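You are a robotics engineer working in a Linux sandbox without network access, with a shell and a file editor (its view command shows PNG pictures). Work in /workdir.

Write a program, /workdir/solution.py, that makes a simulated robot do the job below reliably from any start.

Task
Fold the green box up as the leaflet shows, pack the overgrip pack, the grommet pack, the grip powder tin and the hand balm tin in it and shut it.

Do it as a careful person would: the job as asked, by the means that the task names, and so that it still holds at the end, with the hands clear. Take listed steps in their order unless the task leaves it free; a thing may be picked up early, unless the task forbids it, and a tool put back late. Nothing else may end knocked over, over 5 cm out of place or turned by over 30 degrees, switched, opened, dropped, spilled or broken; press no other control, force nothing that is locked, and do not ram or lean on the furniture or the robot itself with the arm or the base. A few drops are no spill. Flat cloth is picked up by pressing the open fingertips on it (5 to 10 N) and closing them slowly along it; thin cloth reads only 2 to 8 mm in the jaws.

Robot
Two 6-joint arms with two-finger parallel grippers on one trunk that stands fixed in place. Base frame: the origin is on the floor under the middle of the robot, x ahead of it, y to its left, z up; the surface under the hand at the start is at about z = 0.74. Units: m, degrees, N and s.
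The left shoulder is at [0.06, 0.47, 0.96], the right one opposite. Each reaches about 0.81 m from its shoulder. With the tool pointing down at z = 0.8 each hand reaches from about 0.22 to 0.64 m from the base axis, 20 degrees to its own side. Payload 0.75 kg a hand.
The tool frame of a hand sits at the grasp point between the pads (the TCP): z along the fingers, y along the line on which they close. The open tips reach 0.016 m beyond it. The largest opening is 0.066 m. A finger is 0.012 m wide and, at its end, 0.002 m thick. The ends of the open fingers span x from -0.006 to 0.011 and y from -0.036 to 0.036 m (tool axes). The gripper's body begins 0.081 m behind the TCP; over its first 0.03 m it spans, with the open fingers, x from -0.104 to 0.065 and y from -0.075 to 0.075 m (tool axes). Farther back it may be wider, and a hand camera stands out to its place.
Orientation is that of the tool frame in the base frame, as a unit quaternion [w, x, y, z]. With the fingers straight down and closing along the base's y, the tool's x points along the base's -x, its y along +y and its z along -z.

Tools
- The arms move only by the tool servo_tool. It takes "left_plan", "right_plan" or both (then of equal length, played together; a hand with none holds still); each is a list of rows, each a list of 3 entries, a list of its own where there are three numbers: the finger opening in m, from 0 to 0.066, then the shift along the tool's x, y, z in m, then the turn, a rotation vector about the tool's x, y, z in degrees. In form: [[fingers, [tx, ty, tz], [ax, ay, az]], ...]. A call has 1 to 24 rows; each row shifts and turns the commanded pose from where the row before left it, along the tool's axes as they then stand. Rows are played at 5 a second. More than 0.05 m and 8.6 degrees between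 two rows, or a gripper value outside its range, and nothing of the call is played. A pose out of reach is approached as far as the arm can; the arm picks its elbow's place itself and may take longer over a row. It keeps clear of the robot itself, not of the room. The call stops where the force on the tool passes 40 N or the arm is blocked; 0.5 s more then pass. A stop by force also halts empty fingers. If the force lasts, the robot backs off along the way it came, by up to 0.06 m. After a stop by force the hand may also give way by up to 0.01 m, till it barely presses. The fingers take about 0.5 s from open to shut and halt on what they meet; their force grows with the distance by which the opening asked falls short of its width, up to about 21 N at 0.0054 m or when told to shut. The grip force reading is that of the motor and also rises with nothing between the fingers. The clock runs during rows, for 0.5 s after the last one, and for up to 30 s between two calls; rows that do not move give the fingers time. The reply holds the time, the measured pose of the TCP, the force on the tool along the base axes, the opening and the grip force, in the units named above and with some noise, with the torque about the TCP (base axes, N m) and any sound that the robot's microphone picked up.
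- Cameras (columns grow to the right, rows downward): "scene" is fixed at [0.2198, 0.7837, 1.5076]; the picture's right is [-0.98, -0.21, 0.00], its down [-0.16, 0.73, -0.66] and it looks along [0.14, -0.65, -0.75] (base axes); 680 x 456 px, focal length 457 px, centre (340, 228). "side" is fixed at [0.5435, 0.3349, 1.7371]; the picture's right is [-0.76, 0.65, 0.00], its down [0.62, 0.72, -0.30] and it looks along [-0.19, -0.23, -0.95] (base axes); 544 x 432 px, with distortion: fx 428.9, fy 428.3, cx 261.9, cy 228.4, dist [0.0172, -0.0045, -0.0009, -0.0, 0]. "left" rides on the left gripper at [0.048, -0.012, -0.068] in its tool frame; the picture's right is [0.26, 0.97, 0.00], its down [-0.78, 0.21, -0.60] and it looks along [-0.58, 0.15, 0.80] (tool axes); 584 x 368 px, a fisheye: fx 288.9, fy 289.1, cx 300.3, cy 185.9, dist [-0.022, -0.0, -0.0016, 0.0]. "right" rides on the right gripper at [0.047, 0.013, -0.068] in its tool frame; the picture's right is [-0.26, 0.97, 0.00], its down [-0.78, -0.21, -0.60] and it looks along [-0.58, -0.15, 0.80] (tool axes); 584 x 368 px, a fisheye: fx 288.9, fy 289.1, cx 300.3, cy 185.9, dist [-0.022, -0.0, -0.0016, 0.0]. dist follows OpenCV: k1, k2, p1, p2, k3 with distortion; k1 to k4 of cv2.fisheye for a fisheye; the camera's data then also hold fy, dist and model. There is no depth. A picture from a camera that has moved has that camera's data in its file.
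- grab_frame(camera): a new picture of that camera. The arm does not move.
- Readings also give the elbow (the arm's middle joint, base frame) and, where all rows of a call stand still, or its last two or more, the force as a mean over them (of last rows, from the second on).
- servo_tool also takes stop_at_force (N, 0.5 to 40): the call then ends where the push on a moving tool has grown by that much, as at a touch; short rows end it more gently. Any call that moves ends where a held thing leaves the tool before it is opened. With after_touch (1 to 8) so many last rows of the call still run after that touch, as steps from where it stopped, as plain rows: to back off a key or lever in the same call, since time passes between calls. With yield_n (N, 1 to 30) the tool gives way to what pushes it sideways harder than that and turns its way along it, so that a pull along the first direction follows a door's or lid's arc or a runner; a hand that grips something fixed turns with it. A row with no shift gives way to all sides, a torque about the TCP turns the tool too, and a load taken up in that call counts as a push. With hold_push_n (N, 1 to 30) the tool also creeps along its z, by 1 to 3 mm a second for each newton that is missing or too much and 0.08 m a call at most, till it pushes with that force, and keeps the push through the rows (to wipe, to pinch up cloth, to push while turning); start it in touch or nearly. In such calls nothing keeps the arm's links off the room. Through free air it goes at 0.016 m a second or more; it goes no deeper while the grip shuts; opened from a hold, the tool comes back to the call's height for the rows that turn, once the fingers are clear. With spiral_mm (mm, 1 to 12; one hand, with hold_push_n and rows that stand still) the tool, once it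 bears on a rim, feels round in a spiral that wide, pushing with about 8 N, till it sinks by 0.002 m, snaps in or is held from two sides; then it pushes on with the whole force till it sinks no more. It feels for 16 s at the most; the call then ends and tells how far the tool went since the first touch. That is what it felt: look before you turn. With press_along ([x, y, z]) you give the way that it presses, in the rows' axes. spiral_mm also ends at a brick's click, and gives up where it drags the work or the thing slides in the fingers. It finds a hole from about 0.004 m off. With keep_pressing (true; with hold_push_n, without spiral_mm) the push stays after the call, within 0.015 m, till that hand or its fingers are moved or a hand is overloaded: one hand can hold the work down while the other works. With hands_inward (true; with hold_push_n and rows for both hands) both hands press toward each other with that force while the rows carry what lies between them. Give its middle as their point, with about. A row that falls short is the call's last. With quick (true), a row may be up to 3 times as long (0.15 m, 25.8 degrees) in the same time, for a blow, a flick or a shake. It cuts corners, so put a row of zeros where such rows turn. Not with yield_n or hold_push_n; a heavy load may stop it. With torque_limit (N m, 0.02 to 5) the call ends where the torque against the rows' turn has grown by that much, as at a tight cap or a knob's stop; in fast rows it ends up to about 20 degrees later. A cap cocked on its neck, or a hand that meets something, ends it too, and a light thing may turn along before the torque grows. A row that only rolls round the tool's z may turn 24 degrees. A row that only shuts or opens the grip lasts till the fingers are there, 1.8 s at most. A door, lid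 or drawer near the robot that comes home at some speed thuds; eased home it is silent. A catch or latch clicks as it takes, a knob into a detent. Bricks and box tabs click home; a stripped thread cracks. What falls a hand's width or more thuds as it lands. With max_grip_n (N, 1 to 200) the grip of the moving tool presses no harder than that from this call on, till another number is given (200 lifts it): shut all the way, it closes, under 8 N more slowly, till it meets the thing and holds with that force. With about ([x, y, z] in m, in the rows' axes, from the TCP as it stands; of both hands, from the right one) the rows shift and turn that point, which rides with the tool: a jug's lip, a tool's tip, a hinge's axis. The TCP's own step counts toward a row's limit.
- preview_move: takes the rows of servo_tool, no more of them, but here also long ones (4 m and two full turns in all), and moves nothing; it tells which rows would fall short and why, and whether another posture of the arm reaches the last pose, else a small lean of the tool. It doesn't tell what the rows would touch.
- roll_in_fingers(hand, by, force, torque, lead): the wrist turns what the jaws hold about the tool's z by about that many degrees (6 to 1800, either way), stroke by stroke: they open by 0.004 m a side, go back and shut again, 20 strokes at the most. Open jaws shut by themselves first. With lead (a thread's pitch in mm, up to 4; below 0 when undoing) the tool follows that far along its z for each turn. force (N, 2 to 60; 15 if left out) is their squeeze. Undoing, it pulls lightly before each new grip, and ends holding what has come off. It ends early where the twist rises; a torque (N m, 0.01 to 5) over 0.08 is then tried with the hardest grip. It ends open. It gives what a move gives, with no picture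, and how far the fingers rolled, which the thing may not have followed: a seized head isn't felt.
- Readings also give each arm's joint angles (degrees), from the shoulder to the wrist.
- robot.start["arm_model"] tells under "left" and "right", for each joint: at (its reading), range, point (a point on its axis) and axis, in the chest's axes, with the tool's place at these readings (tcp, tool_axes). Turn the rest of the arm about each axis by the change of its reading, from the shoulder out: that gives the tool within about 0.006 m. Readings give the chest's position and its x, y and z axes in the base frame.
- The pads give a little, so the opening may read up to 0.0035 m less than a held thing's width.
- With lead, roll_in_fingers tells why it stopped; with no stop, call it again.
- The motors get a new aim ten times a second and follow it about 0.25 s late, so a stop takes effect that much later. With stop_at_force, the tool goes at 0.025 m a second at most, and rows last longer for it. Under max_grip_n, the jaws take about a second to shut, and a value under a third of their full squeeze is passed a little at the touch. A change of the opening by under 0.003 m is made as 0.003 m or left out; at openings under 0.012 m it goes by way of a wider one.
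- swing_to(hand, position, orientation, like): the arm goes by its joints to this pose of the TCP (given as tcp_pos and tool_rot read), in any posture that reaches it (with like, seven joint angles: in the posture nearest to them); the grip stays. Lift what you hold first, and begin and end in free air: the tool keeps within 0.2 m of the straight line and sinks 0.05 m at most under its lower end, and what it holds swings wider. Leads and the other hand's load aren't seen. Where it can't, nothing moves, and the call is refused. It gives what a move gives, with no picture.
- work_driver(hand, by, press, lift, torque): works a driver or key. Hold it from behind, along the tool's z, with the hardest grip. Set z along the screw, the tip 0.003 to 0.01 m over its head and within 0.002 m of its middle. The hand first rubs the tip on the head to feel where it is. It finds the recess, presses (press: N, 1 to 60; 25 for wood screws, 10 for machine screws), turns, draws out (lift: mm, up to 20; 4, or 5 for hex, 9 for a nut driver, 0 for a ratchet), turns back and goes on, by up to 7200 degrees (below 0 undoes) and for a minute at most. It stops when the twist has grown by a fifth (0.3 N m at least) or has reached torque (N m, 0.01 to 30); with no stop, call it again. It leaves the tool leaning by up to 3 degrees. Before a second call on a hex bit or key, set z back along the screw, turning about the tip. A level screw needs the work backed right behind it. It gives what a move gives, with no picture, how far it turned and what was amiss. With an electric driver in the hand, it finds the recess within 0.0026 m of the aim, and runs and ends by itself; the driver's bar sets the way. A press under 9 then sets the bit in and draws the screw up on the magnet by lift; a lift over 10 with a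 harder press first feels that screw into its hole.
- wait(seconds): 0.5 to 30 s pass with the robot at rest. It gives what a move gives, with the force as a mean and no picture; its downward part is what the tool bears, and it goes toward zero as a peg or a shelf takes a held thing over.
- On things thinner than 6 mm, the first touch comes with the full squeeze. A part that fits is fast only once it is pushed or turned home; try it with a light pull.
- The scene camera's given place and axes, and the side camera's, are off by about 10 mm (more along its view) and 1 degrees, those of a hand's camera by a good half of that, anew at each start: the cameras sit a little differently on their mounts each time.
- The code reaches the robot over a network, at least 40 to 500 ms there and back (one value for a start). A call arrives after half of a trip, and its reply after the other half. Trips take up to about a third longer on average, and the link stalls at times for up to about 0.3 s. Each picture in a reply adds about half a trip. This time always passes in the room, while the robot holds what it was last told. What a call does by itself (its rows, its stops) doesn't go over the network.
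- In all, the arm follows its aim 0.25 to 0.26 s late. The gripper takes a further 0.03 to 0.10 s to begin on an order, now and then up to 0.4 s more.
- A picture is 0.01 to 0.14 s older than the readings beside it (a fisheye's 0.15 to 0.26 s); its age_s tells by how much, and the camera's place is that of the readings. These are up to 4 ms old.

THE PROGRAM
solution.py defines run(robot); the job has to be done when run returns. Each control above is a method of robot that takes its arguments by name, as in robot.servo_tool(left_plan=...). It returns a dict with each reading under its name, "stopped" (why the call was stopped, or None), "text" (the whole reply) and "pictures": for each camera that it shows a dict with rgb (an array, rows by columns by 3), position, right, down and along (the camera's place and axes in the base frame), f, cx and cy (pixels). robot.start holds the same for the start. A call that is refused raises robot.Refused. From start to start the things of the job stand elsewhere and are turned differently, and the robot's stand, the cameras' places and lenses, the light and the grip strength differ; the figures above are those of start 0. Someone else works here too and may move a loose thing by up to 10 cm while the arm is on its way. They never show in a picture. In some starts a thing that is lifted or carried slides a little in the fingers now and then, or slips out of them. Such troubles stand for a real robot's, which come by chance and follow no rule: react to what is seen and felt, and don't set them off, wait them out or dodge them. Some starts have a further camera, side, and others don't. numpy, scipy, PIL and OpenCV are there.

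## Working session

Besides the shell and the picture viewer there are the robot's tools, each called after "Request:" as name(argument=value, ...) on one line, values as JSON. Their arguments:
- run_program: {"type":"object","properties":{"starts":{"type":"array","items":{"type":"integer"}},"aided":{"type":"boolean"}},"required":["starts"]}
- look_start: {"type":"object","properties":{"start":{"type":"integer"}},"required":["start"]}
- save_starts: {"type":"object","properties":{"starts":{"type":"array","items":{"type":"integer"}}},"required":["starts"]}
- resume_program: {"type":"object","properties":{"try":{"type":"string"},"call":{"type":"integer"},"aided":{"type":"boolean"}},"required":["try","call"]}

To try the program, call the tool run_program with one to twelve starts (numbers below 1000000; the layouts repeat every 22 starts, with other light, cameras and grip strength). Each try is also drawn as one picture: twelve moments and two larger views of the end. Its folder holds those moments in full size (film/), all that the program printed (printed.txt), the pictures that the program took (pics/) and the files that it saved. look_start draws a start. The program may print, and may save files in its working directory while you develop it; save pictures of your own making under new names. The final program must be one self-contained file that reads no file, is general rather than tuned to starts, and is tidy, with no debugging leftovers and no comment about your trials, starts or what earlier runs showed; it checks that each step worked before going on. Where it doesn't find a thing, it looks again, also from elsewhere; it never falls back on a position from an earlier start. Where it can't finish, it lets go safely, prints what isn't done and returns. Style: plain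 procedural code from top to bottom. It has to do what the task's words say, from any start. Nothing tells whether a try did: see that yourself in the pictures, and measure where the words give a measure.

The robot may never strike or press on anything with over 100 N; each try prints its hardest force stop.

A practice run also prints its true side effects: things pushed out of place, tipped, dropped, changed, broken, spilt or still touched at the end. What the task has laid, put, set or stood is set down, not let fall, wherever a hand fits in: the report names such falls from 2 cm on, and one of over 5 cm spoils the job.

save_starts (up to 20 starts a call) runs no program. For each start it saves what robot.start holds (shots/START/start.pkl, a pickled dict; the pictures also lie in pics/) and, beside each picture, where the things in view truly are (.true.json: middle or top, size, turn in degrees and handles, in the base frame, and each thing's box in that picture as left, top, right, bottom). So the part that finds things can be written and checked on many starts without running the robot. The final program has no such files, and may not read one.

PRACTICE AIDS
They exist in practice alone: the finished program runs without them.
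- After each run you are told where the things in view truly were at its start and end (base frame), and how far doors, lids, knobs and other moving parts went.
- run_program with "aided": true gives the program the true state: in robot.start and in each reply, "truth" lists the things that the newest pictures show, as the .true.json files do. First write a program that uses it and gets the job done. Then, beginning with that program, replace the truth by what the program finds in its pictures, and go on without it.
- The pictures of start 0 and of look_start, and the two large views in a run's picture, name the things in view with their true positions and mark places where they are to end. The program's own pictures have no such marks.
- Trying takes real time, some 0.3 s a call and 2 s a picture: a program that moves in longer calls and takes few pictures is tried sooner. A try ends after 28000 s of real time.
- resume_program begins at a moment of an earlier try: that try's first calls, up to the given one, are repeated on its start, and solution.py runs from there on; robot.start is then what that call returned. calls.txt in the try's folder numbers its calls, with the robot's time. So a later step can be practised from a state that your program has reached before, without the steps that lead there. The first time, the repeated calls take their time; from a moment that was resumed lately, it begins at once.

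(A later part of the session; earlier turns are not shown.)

```bash
cd /workdir; ls; wc -l src/*.py dev/*.py; cat mk
```

```text
dev
last
layouts.pkl
lsim.py
mk
mont.py
off.py
out
pics
plot.py
poses1.pkl
runs
shots
solution.py
src
st
start0
summ.py
t1.py
t10.py
t11.py
t12.py
t13.py
t14.py
t15.py
t16.py
t17.py
t18.py
t19.py
t2.py
t20.py
t3.py
t4.py
t5.py
t6.py
t7.py
t8.py
t9.py
v
   85 src/a_geom.py
  207 src/b_arm.py
   81 src/c_box.py
  193 src/d_see.py
   66 src/e_util.py
  219 src/f_fold.py
   40 dev/base.py
   34 dev/cam.py
   54 dev/dbg.py
   46 dev/e2.py
   39 dev/e3.py
   24 dev/outline.py
    3 dev/r0.py
    5 dev/r1.py
    3 dev/r2.py
   23 dev/r3.py
  147 dev/sim.py
    8 dev/t.py
   16 dev/x1.py
   14 dev/x2.py
   23 dev/x3.py
   21 dev/x_prim.py
    9 dev/y0.py
   19 dev/y1.py
    2 dev/y2.py
    5 dev/y3.py
   13 dev/y4.py
 1399 total
#!/bin/bash
cat src/*.py dev/dbg.py $@ > solution.py; echo "run=quiet(run)" >> solution.py
```

```bash
cd /workdir; cat src/a_geom.py src/b_arm.py src/c_box.py
```

```text
import re

import cv2
import numpy as np
from scipy.ndimage import gaussian_filter1d

X, Y, Z = np.eye(3)
TABLE = 0.74
HANDS = ("left", "right")
OPEN = 0.066
DOWN = np.diag([-1.0, 1.0, -1.0])

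# What the program knows at the moment: readings, commands and estimates.
S = {}


# ---------------------------------------------------------------- geometry

def turn(vector):
    """Rotation matrix of a rotation vector in degrees."""
    return cv2.Rodrigues(np.radians(np.asarray(vector, float)))[0]


def turn_of(R):
    """Rotation vector, in degrees, of a rotation matrix."""
    skew = np.array([R[2, 1] - R[1, 2], R[0, 2] - R[2, 0], R[1, 0] - R[0, 1]]) / 2
    if np.trace(R) > 2.999999:
        return np.degrees(skew)
    return np.degrees(cv2.Rodrigues(R)[0].ravel())


def unit(v):
    v = np.asarray(v, float)
    return v / (np.linalg.norm(v, axis=-1, keepdims=True) + 1e-12)


def sin(angle):
    return np.sin(np.radians(angle))


def cos(angle):
    return np.cos(np.radians(angle))


def atan(y, x):
    return np.degrees(np.arctan2(y, x))


def wrap(angle, period=360.0):
    return (angle + period / 2) % period - period / 2


def given_pose(pic):
    """The camera's place and axes as the picture states them."""
    u, _, vt = np.linalg.svd(np.array([pic["right"], pic["down"], pic["along"]], float).T)
    return np.array(pic["position"], float), u @ vt


def project(pic, pose, points):
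    """Pixels at which a camera at this pose sees the points."""
    x, y, z = np.moveaxis((np.asarray(points) - pose[0]) @ pose[1], -1, 0)
    k = pic.get("dist")
    if pic.get("model") == "fisheye":
        r = np.hypot(x, y) + 1e-12
        t = np.arctan2(r, z)
        t2 = np.minimum(t, 1.5) ** 2
        scale = t * (1 + t2 * (k[0] + t2 * (k[1] + t2 * (k[2] + t2 * k[3])))) / r
        u, v = x * scale, y * scale
    else:
        u, v = x / np.maximum(z, 1e-4), y / np.maximum(z, 1e-4)
        if k is not None:
            r2 = np.minimum(u * u + v * v, 2.0)
            scale = 1 + r2 * (k[0] + r2 * (k[1] + r2 * k[4]))
            du = 2 * k[2] * u * v + k[3] * (r2 + 2 * u * u)
            dv = 2 * k[3] * u * v + k[2] * (r2 + 2 * v * v)
            u, v = u * scale + du * (r2 < 2), v * scale + dv * (r2 < 2)
    return np.stack([pic["cx"] + pic["f"] * u, pic["cy"] + pic.get("fy", pic["f"]) * v], -1)


def sample(image, pixels):
    """The image's values at a grid of pixel positions; black outside it."""
    at = np.clip(pixels, -9, 9999).astype(np.float32)
    return cv2.remap(image.astype(np.float32), at[..., 0], at[..., 1], cv2.INTER_LINEAR)


# ---------------------------------------------------------------- the arms

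SHOULDER = {"left": np.array([0.06, 0.47, 0.96]), "right": np.array([0.06, -0.47, 0.96])}
UPPER, FORE, WRIST, CRANK = 0.3058, 0.300, 0.1997, 11.22
TIP = np.array([0.004, 0.0, 0.0153])          # middle of the shut fingers' end, tool axes
STICK = np.array([0.17, 0.28, 0.42, 0.1, 0.155, 0.165])    # degrees a joint trails by friction
RUB = np.array([0.0, 0.092, 0.0, 0.0, 0.0, 0.0])           # and more, per N m of weight
SAG = np.array([0.0, 0.16, 0.089, 0.67, 0.36, 0.0])        # degrees per N m of weight
GIVE = np.array([0.37, 0.24, 0.19, 0.5, 0.43, 1.5])         # degrees per N m of push


class Setback(RuntimeError):
    """A step went wrong in a way that another attempt may mend."""


def joint_frames(q):
    """Elbow and wrist (from the shoulder), the joints' axes, and the tool's axes."""
    waist = turn(Z * q[0])
    fore = waist @ turn(Y * (q[1] + q[2]))
    roll = fore @ turn(Z * q[3])
    R = roll @ turn(Y * q[4]) @ turn(Z * q[5])
    elbow = waist @ [sin(q[1] + CRANK), 0, cos(q[1] + CRANK)] * UPPER
    axes = np.array([Z, waist[:, 1], waist[:, 1], fore[:, 2], roll[:, 1], R[:, 2]])
    return elbow, elbow + fore[:, 2] * FORE, axes, R


def forward(hand, q):
    _, wrist, _, R = joint_frames(q)
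    return SHOULDER[hand] + wrist + R[:, 2] * WRIST, R


def inverse(hand, p, R):
    """Joint angles for a tool pose; beyond reach the elbow's angle runs out of its range."""
    wrist = p - WRIST * R[:, 2] - SHOULDER[hand]
    span = np.linalg.norm(wrist)
    d = min(span, UPPER + FORE - 1e-4)
    heading, slope = atan(wrist[1], wrist[0]), atan(np.hypot(*wrist[:2]), wrist[2])
    a = np.degrees(np.arccos((UPPER ** 2 + d * d - FORE ** 2) / (2 * UPPER * d)))
    b = np.degrees(np.arccos((FORE ** 2 + d * d - UPPER ** 2) / (2 * FORE * d)))
    W = (turn(Z * heading) @ turn(Y * (slope + b))).T @ R
    return np.array([heading, slope - a - CRANK, a + b + CRANK - 1000 * (span - d),
                     atan(W[1, 2], W[0, 2]), atan(np.hypot(*W[:2, 2]), W[2, 2]), atan(W[2, 1], -W[2, 0])])


def jacobian(q):
    """Tool shift (m) and turn (degrees) for one degree of each joint."""
    elbow, wrist, axes, R = joint_frames(q)
    levers = wrist + R[:, 2] * WRIST - np.array([0 * Z, 0 * Z, elbow, wrist, wrist, wrist])
    return np.vstack([np.radians(np.cross(axes, levers).T), axes.T])


def weight_on(q):
    """Rough torque of the arm's own weight on each joint."""
    elbow, wrist, axes, R = joint_frames(q)
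    hand = 0.85 * R @ [-0.01, 0, 0.085]
    fore = hand + 1.27 * (wrist - elbow)
    whole = fore + 2.13 * elbow
    return (np.cross([whole, whole, fore, hand, hand, hand], -9.81 * Z) * axes).sum(1)


def true_pose(hand, q, x=None):
    """Where the tool really is at these joint readings, by the calibration."""
    c = (S["x"] if x is None else x)[PART[hand]]
    p, R = forward(hand, q + c[:6] + c[6:12] * weight_on(q))
    stand = turn(c[15:18])
    return SHOULDER[hand] + stand @ (p - SHOULDER[hand]) + c[12:15], stand @ R


def joints_for(hand, p, R):
    """The joint readings at which the tool really is at this pose."""
    c = S["x"][PART[hand]]
    stand = turn(c[15:18])
    q = inverse(hand, SHOULDER[hand] + stand.T @ (p - c[12:15] - SHOULDER[hand]), stand.T @ R)
    return q - c[:6] - c[6:12] * weight_on(q)


def room(hand, aim):
    """Degrees by which an aim stays inside the comfortable range of the joints."""
    tip, axes, _, push = aim
    q = joints_for(hand, tip - axes @ TIP, axes)
    q = q + GIVE * np.degrees(jacobian(q)[:3].T @ push)
    return min(68 - q[1], q[2] - 23, 170 - q[2], q[4] - 8, 121 - q[4], 110 - abs(q[3]), 168 - abs(q[5]))


def take_readings(reply):
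    S["reply"] = reply
    for hand, side in zip(HANDS, (-1, 1)):
        q = np.delete(reply[hand + "_joint angles"], 2) * np.array([side, 1, 1, side, 1, side])
        J = jacobian(q)[:3] * 400
        miss = (reply[hand + "_tcp_pos"] - forward(hand, q)[0]) * 400
        S[hand]["q"] = q + np.linalg.solve(J.T @ J + np.eye(6), J.T @ miss)
        S[hand]["opening"] = reply[hand + "_opening"]


def tip_pose(hand):
    """Measured place of the fingers' end, and the tool's axes."""
    p, R = true_pose(hand, S[hand]["q"])
    return p + R @ TIP, R


def restart_command(hand, rise, doubt):
    """Take the measured pose, raised a little, as the commanded one."""
    arm = S[hand]
    p, R = forward(hand, arm["q"])
    arm["command"] = (p + rise * Z, R)
    arm["doubt"] = np.diag([doubt] * 3 + [100 * doubt] * 3) ** 2
    arm["aim"] = (*tip_pose(hand), arm["aim"][2] if "aim" in arm else OPEN, np.zeros(3))
    arm["aim_q"] = arm["q"]
    arm["lead"] = np.zeros(6)


def trim_command(hand):
    """Learn from a free move where the commanded pose really stands."""
    arm = S[hand]
    J = jacobian(arm["q"])
    noise = J @ np.diag([0.05, 0.08, 0.08, 0.1, 0.1, 0.1]) ** 2 @ J.T + np.diag([7e-4] * 3 + [0.2] * 3) ** 2
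    doubt = arm["doubt"] + np.diag([2e-4] * 3 + [0.02] * 3) ** 2
    (p, R), (p0, R0) = forward(hand, arm["q"]), forward(hand, arm["aim_q"])
    miss = np.r_[p - p0, turn_of(R @ R0.T)]
    noise *= max(1.0, miss @ np.linalg.solve(doubt + noise, miss) / 12)
    gain = doubt @ np.linalg.inv(doubt + noise)
    shift = gain @ miss
    arm["doubt"] = doubt - gain @ doubt
    arm["command"] = (arm["command"][0] + shift[:3], turn(shift[3:]) @ arm["command"][1])


def swing(hand, tip, axes):
    """Swing an arm through free air to a pose, after which its command is known exactly."""
    p = np.asarray(tip) - axes @ TIP
    spin = turn_of(axes)
    half = np.linalg.norm(spin) / 2
    take_readings(S["robot"].swing_to(hand=hand, position=p.tolist(), orientation=[cos(half), *unit(spin) * sin(half)]))
    restart_command(hand, 0.0, 0.0005)
    S[hand]["command"] = (p, turn(spin))


def between(a, b, t):
    """The aim (tip, axes, opening, push) a part t of the way from a to b."""
    return (a[0] + t * (b[0] - a[0]), a[1] @ turn(t * turn_of(a[1].T @ b[1])),
            a[2] + t * (b[2] - a[2]), a[3] + t * (b[3] - a[3]))


def row_for(hand, aim):
    """The servo row that takes the hand to an aim, ahead of friction, sag and the wanted push."""
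    arm = S[hand]
    tip, axes, opening, push = aim
    q = joints_for(hand, tip - axes @ TIP, axes)
    torque = np.degrees(jacobian(q)[:3].T @ push)
    growth = np.degrees(jacobian(q)[:3].T @ (push - arm["aim"][3]))
    arm["lead"] = np.clip(arm["lead"] + (q - arm["aim_q"] + 0.2 * GIVE * growth) / 0.08, -1, 1)
    weight = weight_on(q) + [0, 1.2, 0, 0, 0, 0]
    friction = STICK + RUB * np.maximum(0, weight - 0.8 * torque)
    p, R = forward(hand, q + friction * arm["lead"] - SAG * weight + GIVE * torque)
    p0, R0 = arm["command"]
    shift, spin = R0.T @ (p - p0), turn_of(R0.T @ R)
    shift /= max(1.0, np.linalg.norm(shift) / 0.049)
    spin /= max(1.0, np.linalg.norm(spin) / 8.5)
    arm["doubt"] = arm["doubt"] + np.linalg.norm(shift) * np.diag([0.004] * 3 + [0.3] * 3) ** 2
    arm.update(command=(p0 + R0 @ shift, R0 @ turn(spin)), aim=aim, aim_q=q)
    return [float(np.clip(opening, 0, OPEN)), shift.tolist(), spin.tolist()]


def play(tracks, free=True, **options):
    """Take the hands through their aims, one a row."""
    for hand, track in tracks.items():
        if min(room(hand, aim) for aim in track) < -3:
            raise Setback(f"the {hand} hand does not reach")
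    first, count = 0, max(map(len, tracks.values()))
    while first < count:
        rows = range(first, min(count, first + 24))
        plans = {hand + "_plan": [row_for(hand, track[min(i, len(track) - 1)]) for i in rows]
                 for hand, track in tracks.items()}
        take_readings(S["robot"].servo_tool(**plans, **options))
        stopped = S["reply"]["stopped"] or "out of reach" * ("out of reach" in S["reply"]["text"])
        first += 24
        if stopped:
            parted = re.search(r"row (\d+).*held thing", stopped)
            for hand in tracks:
                restart_command(hand, 0.006 if parted else 0.0, 0.006)
            tell('STOP')
            if not parted:
                raise Setback(stopped)
            first = rows[0] + int(parted[1])
    if free:
        for hand in tracks:
            trim_command(hand)


def track_through(hand, aims, step):
    """Rows' aims along straight lines through the given ones; what an aim leaves out stays."""
    last, track = S[hand]["aim"], []
    for aim in aims:
        aim = tuple(old if new is None else np.asarray(new, float)
                    for old, new in zip(last, (*aim, None, None, None)))
        count = int(max(np.linalg.norm(aim[0] - last[0]) / step,
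                        np.linalg.norm(turn_of(last[1].T @ aim[1])) / 7)) + 1
        track += [between(last, aim, (i + 1) / count) for i in range(count)]
        last = aim
    return track


def move(hand, *aims, step=0.025, free=True, **options):
    """Move one hand through aims: (tip, axes, opening, push)."""
    track = track_through(hand, aims, step)
    play({hand: track + track[-1:]}, free, **options)


# ---------------------------------------------------------------- the box

# The flat blank in mm: x across it, y from the front wall to the lid, the floor's middle at 0.
# A panel: its parent, a point on its crease, the crease's axis, and its outline (anticlockwise).
def both_sides(half):
    return half + [(-x, y) for x, y in half[::-1]]


def mirrored(outline, sx, sy):
    return [(sx * x, sy * y) for x, y in outline[::sx * sy]]


SIDE = [(86.5, -73.3), (139.7, -73.3), (139.7, 73.3), (86.5, 73.3)]
EAR = [(137.8, 73.3), (137.8, 113), (128.3, 133.2), (89.5, 133.2), (89.5, 73.3)]
WING = [(82.5, 135.7), (94, 139.6), (104.4, 148.6), (112.9, 159.4), (120.3, 171.8), (127.2, 186),
        (127.2, 249), (82.5, 266.2)]
PANELS = {
    "floor": (None, (0, 0), Z, both_sides([(86.5, -76.5), (86.5, 76.5)])),
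    "front wall": ("floor", (0, -76.5), -X, both_sides([(86, -129.5), (86, -76.5)])),
    "wall top": ("front wall", (0, -129.5), -X, both_sides([(83.7, -136.3), (83.7, -129.5)])),
    "inner wall": ("wall top", (0, -136.3), -X, both_sides([(81, -188.3), (83.7, -136.3)])),
    "back wall": ("floor", (0, 76.5), X, both_sides([(86, 76.5), (86, 129.4)])),
    "lid": ("back wall", (0, 129.4), X, both_sides([(82.5, 129.4), (82.5, 272.5)])),
    "lid flap": ("lid", (0, 272.5), X, both_sides([(77.4, 272.5), (65.7, 317.6)])),
}
for flank, sx in (("left", -1), ("right", 1)):
    PANELS[flank + " side"] = ("floor", (86.5 * sx, 0), -sx * Y, mirrored(SIDE, sx, 1))
    PANELS[flank + " front ear"] = (flank + " side", (0, -73.3), -X, mirrored(EAR, sx, -1))
    PANELS[flank + " back ear"] = (flank + " side", (0, 73.3), X, mirrored(EAR, sx, 1))
    PANELS[flank + " lid wing"] = ("lid", (82.5 * sx, 0), -sx * Y, mirrored(WING, sx, 1))
CREASES = list(PANELS)[1:]
CARD = 0.003

# The estimate S["x"], with covariance S["P"]: the box's x, y and heading, its creases' angles, for
# each arm its joints' offsets and give, its stand and its camera's mount, and the fixed cameras.
PART = {"box": slice(0, 3), "creases": slice(3, 17), "left": slice(17, 41), "right": slice(41, 65),
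        "scene": slice(65, 71), "side": slice(71, 77), "jitter": slice(77, 83)}
INDEX = {name: 3 + i for i, name in enumerate(CREASES)}
ARM_DOUBT = ([1.5] * 6 + [1e-4, 0.04, 0.08, 0.3, 0.3, 1e-4] + [0.004] * 3 + [0.4] * 3
             + [0.005] * 3 + [0.4] * 3)
CAMERA_DOUBT = [0.012] * 3 + [1.0] * 3
JITTER = [0.0005] * 3 + [0.1] * 3


def box_axes():
    return turn(Z * S["x"][2])


def at(x, y, z):
    """Base-frame place of a point given in mm in the box's axes, z from the table."""
    return np.r_[S["x"][:2], TABLE] + box_axes() @ [x, y, z] / 1000


def in_box(point):
    return (np.asarray(point) - at(0, 0, 0)) @ box_axes() * 1000


def angle(crease):
    return S["x"][INDEX[crease]]


def panel_frames(x):
    """For each panel the (origin, axes) that take points of the flat blank to the base frame."""
    frames = {"floor": (np.array([x[0], x[1], TABLE + CARD / 2]), turn(Z * x[2]))}
    for name in CREASES:
        parent, point, axis, _ = PANELS[name]
        origin, R = frames[parent]
        pivot = np.r_[point, 0] / 1000
        folded = R @ turn(axis * x[INDEX[name]])
        frames[name] = (origin + R @ pivot - folded @ pivot, folded)
    return frames


def loosen(index, doubt, value=None):
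    """Admit that parts of the estimate may have changed."""
    index = np.arange(len(S["x"]))[index]
    S["P"][index, index] += np.square(doubt)
    if value is not None:
        S["x"][index] = value
```

```bash
cd /workdir; cat src/e_util.py src/f_fold.py
```

```text
# ---------------------------------------------------------------- basic moves

def attitude(heading, pitch=0.0, roll=0.0, twist=0.0):
    """Tool axes: pointing down, then pitched towards a heading and rolled (fingertips to its left)."""
    return turn(Z * heading) @ turn(X * roll) @ turn(-Y * pitch) @ turn(Z * twist) @ DOWN


def bearing(hand, point):
    return atan(*(point - SHOULDER[hand])[1::-1])


def tool(lean_x, lean_y, twist=0.0):
    """Tool axes on the box: fingertips leaning towards its x and y, closing along its y but for the twist."""
    return box_axes() @ turn(X * lean_y) @ turn(-Y * lean_x) @ turn(Z * twist) @ DOWN


def finger(point, axes, side, gap, push=(0, 0, 0)):
    """The aim that puts the inner edge of one fingertip (0: the middle between both) at a point of the box."""
    return at(*point) - side * axes[:, 1] * gap / 2000, axes, gap / 1000, box_axes() @ push


def easiest(hand, aims_for, choices, spare=2):
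    """The first of the choices whose aims the hand reaches with ease, else the best."""
    return max(choices, key=lambda choice: min(spare, *[room(hand, aim) for aim in aims_for(choice)]))


def hover(hand, point, pitch=0.0, roll=0.0, twist=0.0):
    """The open hand's aim at a point, or as near to it as the arm reaches with ease."""
    heading = bearing(hand, point)

    def aim_at(shift):
        return point + shift * turn(Z * heading)[:, 0], attitude(heading, pitch, roll, twist), OPEN, 0 * Z

    return aim_at(easiest(hand, lambda shift: [aim_at(shift)], sorted(np.arange(-0.3, 0.2, 0.02), key=abs), 5))


def raised(aim, height, opening=None):
    return aim[0] + Z * height / 1000, aim[1], aim[2] if opening is None else opening / 1000, np.zeros(3)


def fly(hand, aim, height):
    """Rise to a height in mm over the table, cross to above the aim and come down to it."""
    here = S[hand]["aim"]
    up, over = (raised(a, max(0, height - in_box(a[0])[2])) for a in (here, aim))
    midway = sum(joints_for(hand, a[0] - a[1] @ TIP, a[1]) for a in (up, over)) / 2
    move(hand, up, ((up[0] + over[0]) / 2, true_pose(hand, midway)[1]), over, step=0.035)
    if over[0][2] > aim[0][2]:
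        move(hand, raised(aim, 0), step=0.02)


def pause(seconds):
    take_readings(S["robot"].wait(seconds=seconds))


def lift_off(hand, height=40):
    move(hand, raised(S[hand]["aim"], 3), raised(S[hand]["aim"], height), step=0.015)


def recover(hand):
    """After a setback: let go, draw the hand back and up, and find its command again."""
    tip, axes = tip_pose(hand)
    move(hand, (tip + 0.004 * Z, axes, OPEN, 0 * Z), (tip - 0.03 * axes[:, 2],), (tip - 0.05 * axes[:, 2] + 0.05 * Z,),
         step=0.01, free=False)
    swing(hand, *tip_pose(hand))


# ---------------------------------------------------------------- folding

FLANK = {-1: "left", 1: "right"}

# Where the fingers straddle each small panel: a point on its crease, its way out and its length.
SET = 0.655      # the share of a fold, beyond 12 degrees, that a crease keeps
STRADDLE = {"lid flap": ((0, 272.5), Y, 45.1), "inner wall": ((0, -136.3), -Y, 52.0)}
for sx, flank in FLANK.items():
    STRADDLE[flank + " side"] = ((86.5 * sx, 0), sx * X, 53.2)
    STRADDLE[flank + " lid wing"] = ((82.5 * sx, 217), sx * X, 44.7)


def straddle(root, out, back, tilt, gap, force=0):
    """The aim with one fingertip on the card behind a crease and the other out beyond the panel."""
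    def aim_at(lean, back, tilt, gap, force):
        axes = tool(0, 0, -90 * abs(out[0])) @ turn(Y * lean)
        side = np.sign(axes[:, 1] @ box_axes() @ out)
        point = np.r_[root, 3 + 2.4 * sin(max(tilt, 0)) + 4.8 * abs(sin(lean))] - back * out
        return finger(point, turn(box_axes() @ np.cross(out, Z) * tilt) @ axes, -side, min(66, gap), -force * Z)

    lean = easiest("left", lambda lean: [aim_at(lean, 5, a, 60, 20) for a in (0, 45)], (0, -8, 8, -16, 16))
    return aim_at(lean, back, tilt, gap, force)


def grip_force(hand):
    return S["reply"][hand + "_finger_force"]


def land(hand, aim):
    """Come down onto the card and build up the aim's push."""
    fly(hand, raised(aim, 8), 75)
    move(hand, raised(aim, 0), between(raised(aim, 0), aim, 0.5), aim, step=0.003, free=False)


def within_reach(aims):
    return [aim for aim in aims if room("left", aim) > -1]


def pry(crease):
    """Pin the card with one finger, press the other on a panel's edge and rock the hand to raise it."""
    (root, out, length), rest = STRADDLE[crease], max(0, slope(crease))
    reach = length * (cos(rest) - 0.1 * sin(rest))
    back = min(12, 62.5 - reach)
    land("left", straddle(root, out, back, -2, back + reach + 6, 22))
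    steps = [(-2, 0), (-2, 4.5), (-2, 4.5), (0, 4.5), (2, 4.5), (4, 7.5)] + [(tilt, 7.5) for tilt in range(6, 45, 4)]
    move("left", *within_reach([straddle(root, out, back, tilt, back + reach - squeeze, 22) for tilt, squeeze in steps]),
         step=0.002, free=False)
    tell('rocked', 'left'); shot('rocked')
    pause(2)
    tip, axes, opening, push = S["left"]["aim"]
    move("left", (tip + axes[:, 1] * np.sign(axes[2, 1]) * (OPEN - opening) / 2, axes, OPEN, push / 2), step=0.004, free=False)
    lift_off("left", 25)


def upright(crease):
    """Pin the card with one finger and draw a half-raised panel upright with the other."""
    root, out, _ = STRADDLE[crease]
    back, steps = (14, [(0, 32), (0, 19)]) if crease == "inner wall" else (11, [(0, 32), (10, 14), (26, 12)])
    land("left", straddle(root, out, back, 0, 66, 18))
    move("left", *[straddle(root, out, back, tilt, gap, 18) for tilt, gap in steps], step=0.002, free=False)
    pause(2)
    tell('upright', 'left')
    move("left", straddle(root, out, back, 0, 55 if crease == "inner wall" else 36, 10), step=0.004, free=False)
    lift_off("left", 16)


def bend(crease, most, pose=None):
    """Pinch an upright panel and bend it over so far that it stays up; then tow the blank by it, if asked."""
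    root, out, length = STRADDLE[crease]

    def aim_at(a, force=0, tilt=48):
        point = np.r_[root, 1.5] + (length - 14) * (cos(a) * out + sin(a) * Z)
        return finger(point, straddle(root, out, 0, min(tilt, a - 84), 0)[1], 0, 0, -force * Z)

    tilt = easiest("left", lambda tilt: [aim_at(most, 15, tilt)], (48, 43, 38, 33, 28))
    around = raised(straddle(root, out, 11, 0, 40), length - 16)
    if np.linalg.norm(S["left"]["aim"][0] - around[0]) > 0.03:
        fly("left", around, 75)
    move("left", around, aim_at(84), aim_at(84), aim_at(84),
         *[aim_at(a, np.interp(a, (90, 130, 150), (3, 6, 18)), tilt) for a in np.linspace(90, most, 10)], step=0.004, free=False)
    pause(5)
    tell('bent', 'left'); shot('bent', (-90 * abs(out[0]), 10, .4))
    move("left", *[aim_at(a, 0, tilt) for a in np.linspace(most, 84, 6)], step=0.006, free=False)
    if pose is not None:
        drag("left", pose)
    around = raised(straddle(root, out, 11, 0, 30), length - 16)
    move("left", around, around, raised(around, 35), step=0.015)


def slope(crease):
    return angle(crease) + angle("wall top") * (crease == "inner wall")


def fold(crease, least, most=135, pose=None):
    """Work a panel's crease until it stands by itself at the least angle or more."""
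    for _ in range(9):
        if slope(crease) >= least:
            return
        try:
            if slope(crease) < 24:
                pry(crease)
            else:
                if slope(crease) < 58:
                    upright(crease)
                if most:
                    bend(crease, most, pose)
        except Setback as e:
            print(e)
            recover("left")
        look(); tell('rest')
    raise RuntimeError(f"the {crease} does not come up")


def drag(hand, pose):
    """Slide the box, held by one hand, to another place on the table."""
    tip, axes, opening, push = S[hand]["aim"]
    grip, own, start, aims = in_box(tip), box_axes().T @ axes, S["x"][:3].copy(), []
    for t in np.linspace(0.2, 1, 5):
        S["x"][:3] = start + t * (pose - start)
        aims.append((at(*grip), box_axes() @ own, opening, push))
    move(hand, *aims, step=0.008, free=False)


# A finger's sweeps round an ear: the ear's angle, and the hand's twist, opening, lean and tilt.
FIRST_SWEEP = np.array([(-15, 90, 66, 18, 2), (33, 90, 25, 18, 2), (50, 65, 16, 18, 2), (62, 45, 20, 14, 2),
                        (95, 30, 28, 5, 2), (108, 20, 33, 0, 2), (132, 10, 46, 0, 2)]).T
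SECOND_SWEEP = np.array([(42, 146, 65, 14, 3), (70, 136, 46, 14, 3), (100, 112, 31, 14, 6), (125, 78, 37, 14, 12),
                         (145, 63, 58, 14, 18), (156, 56, 66, 14, 20)]).T


def turn_ear(sx, sy, most):
    """Pin the card beside an ear with one finger, and sweep the ear in with the other like a pair of compasses."""
    rest = angle(ear_name(sx, sy))
    second = rest > 48
    sweep = SECOND_SWEEP if second else FIRST_SWEEP
    pin = (11, 60) if second else (max(38, 27 + 53 * cos(angle(FLANK[sx] + " side")) - rest), 119)
    flip = -1 if second and sx * sy > 0 else 1

    def aim_at(a, force=16):
        twist, gap, lean, tilt = (np.interp(a, sweep[0], row) for row in sweep[1:])
        axes = tool(0, 0, twist * sx * sy) @ turn(X * tilt * sy) @ turn(Y * (lean * sx - 4 * flip)) * [flip, flip, 1]
        return finger((pin[0] * sx, pin[1] * sy, 4), axes, sy * flip, gap, -force * Z)

    land("left", aim_at(rest - 22))
    for aa in np.array_split(np.linspace(rest - 10, most, 20), 4):
        move("left", *[aim_at(a) for a in aa], step=0.006, free=False)
        tell(f'ear {aa[-1]:.0f}', 'left'); shot('ear', (-60, 40, .45))
    pause(4)
    move("left", *[aim_at(a, 10) for a in np.linspace(most, SET * (most - 12) - 8, 10)], step=0.006, free=False)
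    lift_off("left", 70)
    look(); tell('rest')


def square_side(sx):
    """Draw a side back upright after the ears have pushed it out."""
    root, out, _ = STRADDLE[FLANK[sx] + " side"]
    land("left", straddle(root, out, 25, 0, 62, 14))
    move("left", *[straddle(root, out, 25, 0, gap, 14) for gap in (17, 17, 17, 36)], step=0.003, free=False)
    lift_off("left", 70)
    look(); tell('squared')


def stand_by():
    """Take the right hand up and out of the left one's way."""
    fly("right", (np.array([0.33, -0.17, TABLE + 0.13]), attitude(65, 20), OPEN, 0 * Z), 110)


def fold_ears():
    for sx, sy in ((-1, 1), (1, -1), (-1, -1), (1, 1)):
        turn_ear(sx, sy, 112)
        turn_ear(sx, sy, 156)


def ear_name(sx, sy):
    return FLANK[sx] + (" back ear" if sy > 0 else " front ear")


def plough(y, z, pitch, ahead=0, up=0):
    return finger((-50, y, z), attitude(S["x"][2] + 68, pitch, 0, 18), 0, 0, (0, ahead, up))


def raise_front():
    """Pin the floor, and plough the front wall up with the right hand until the inner wall lies level under it."""
    land("left", finger((0, 25, 3.5), tool(0, -20), 0, 0, -20 * Z))
    fly("right", plough(-192, 15, 35), 70)
    for a in ((-174, 14, 35, 1, 0), (-152, 29, 37, 3, 1.5), (-138, 43, 38, 3, 1.5), (-122, 58, 40, 3, 1), (-100, 73, 42, 3, 0), (-78, 78, 45, 3, -1),
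              (-60, 74, 45, 3, -2), (-51, 61, 45, 2, -5)):
        move("right", plough(*a), step=0.006, free=False)
        tell(f'{a}', 'right'); shot('pl', (180, 10, .4))


def press_top():
    """Press the narrow top of the front wall flat with both fingertips."""
    def presser(y, z, force=0):
        return finger((45, y, z), tool(0, 0, 75), 0, 30, (0, force / 8, -force))

    lift_off("left", 75)
    move("left", presser(20, 80), presser(-73, 76))
    move("left", presser(-73, 62), presser(-70, 56, 20), step=0.003, free=False)
    pause(3)
    tell('pressed', 'left'); shot('pressed', (-30, 30, .5))
    move("left", presser(-73, 62), presser(-76, 80), step=0.003, free=False)
    tell('let go', 'right')


def roll_inner():
    """Take over from the right hand, and roll the inner wall down into its slots."""
    def roller(y, z, gap, force=0):
        return finger((52, y, z), tool(-8, 0), 1, gap, -force * Z)

    move("left", roller(-20, 80, 45), roller(-52, 75, 45))
    move("left", roller(-52, 54, 45, 4), step=0.006, free=False)
    tell('both', 'left'); shot('both', (-30, 30, .5))
    move("right", plough(-55, 75, 45), plough(-150, 110, 35))
    for a in ((-52, 46, 34, 6), (-55, 36, 24, 6), (-61, 28, 16, 6), (-66, 20, 11, 6), (-68, 12, 8, 6), (-73, 12, 0, 6)):
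        move("left", roller(*a), step=0.003, free=False)
        tell(f'{a}', 'left'); shot('roll', (180, 10, .3))
    move("left", roller(-45, 14, 56), roller(-45, 14, 56), roller(-45, 75, 56), step=0.015)
    look(); tell('rolled')
```

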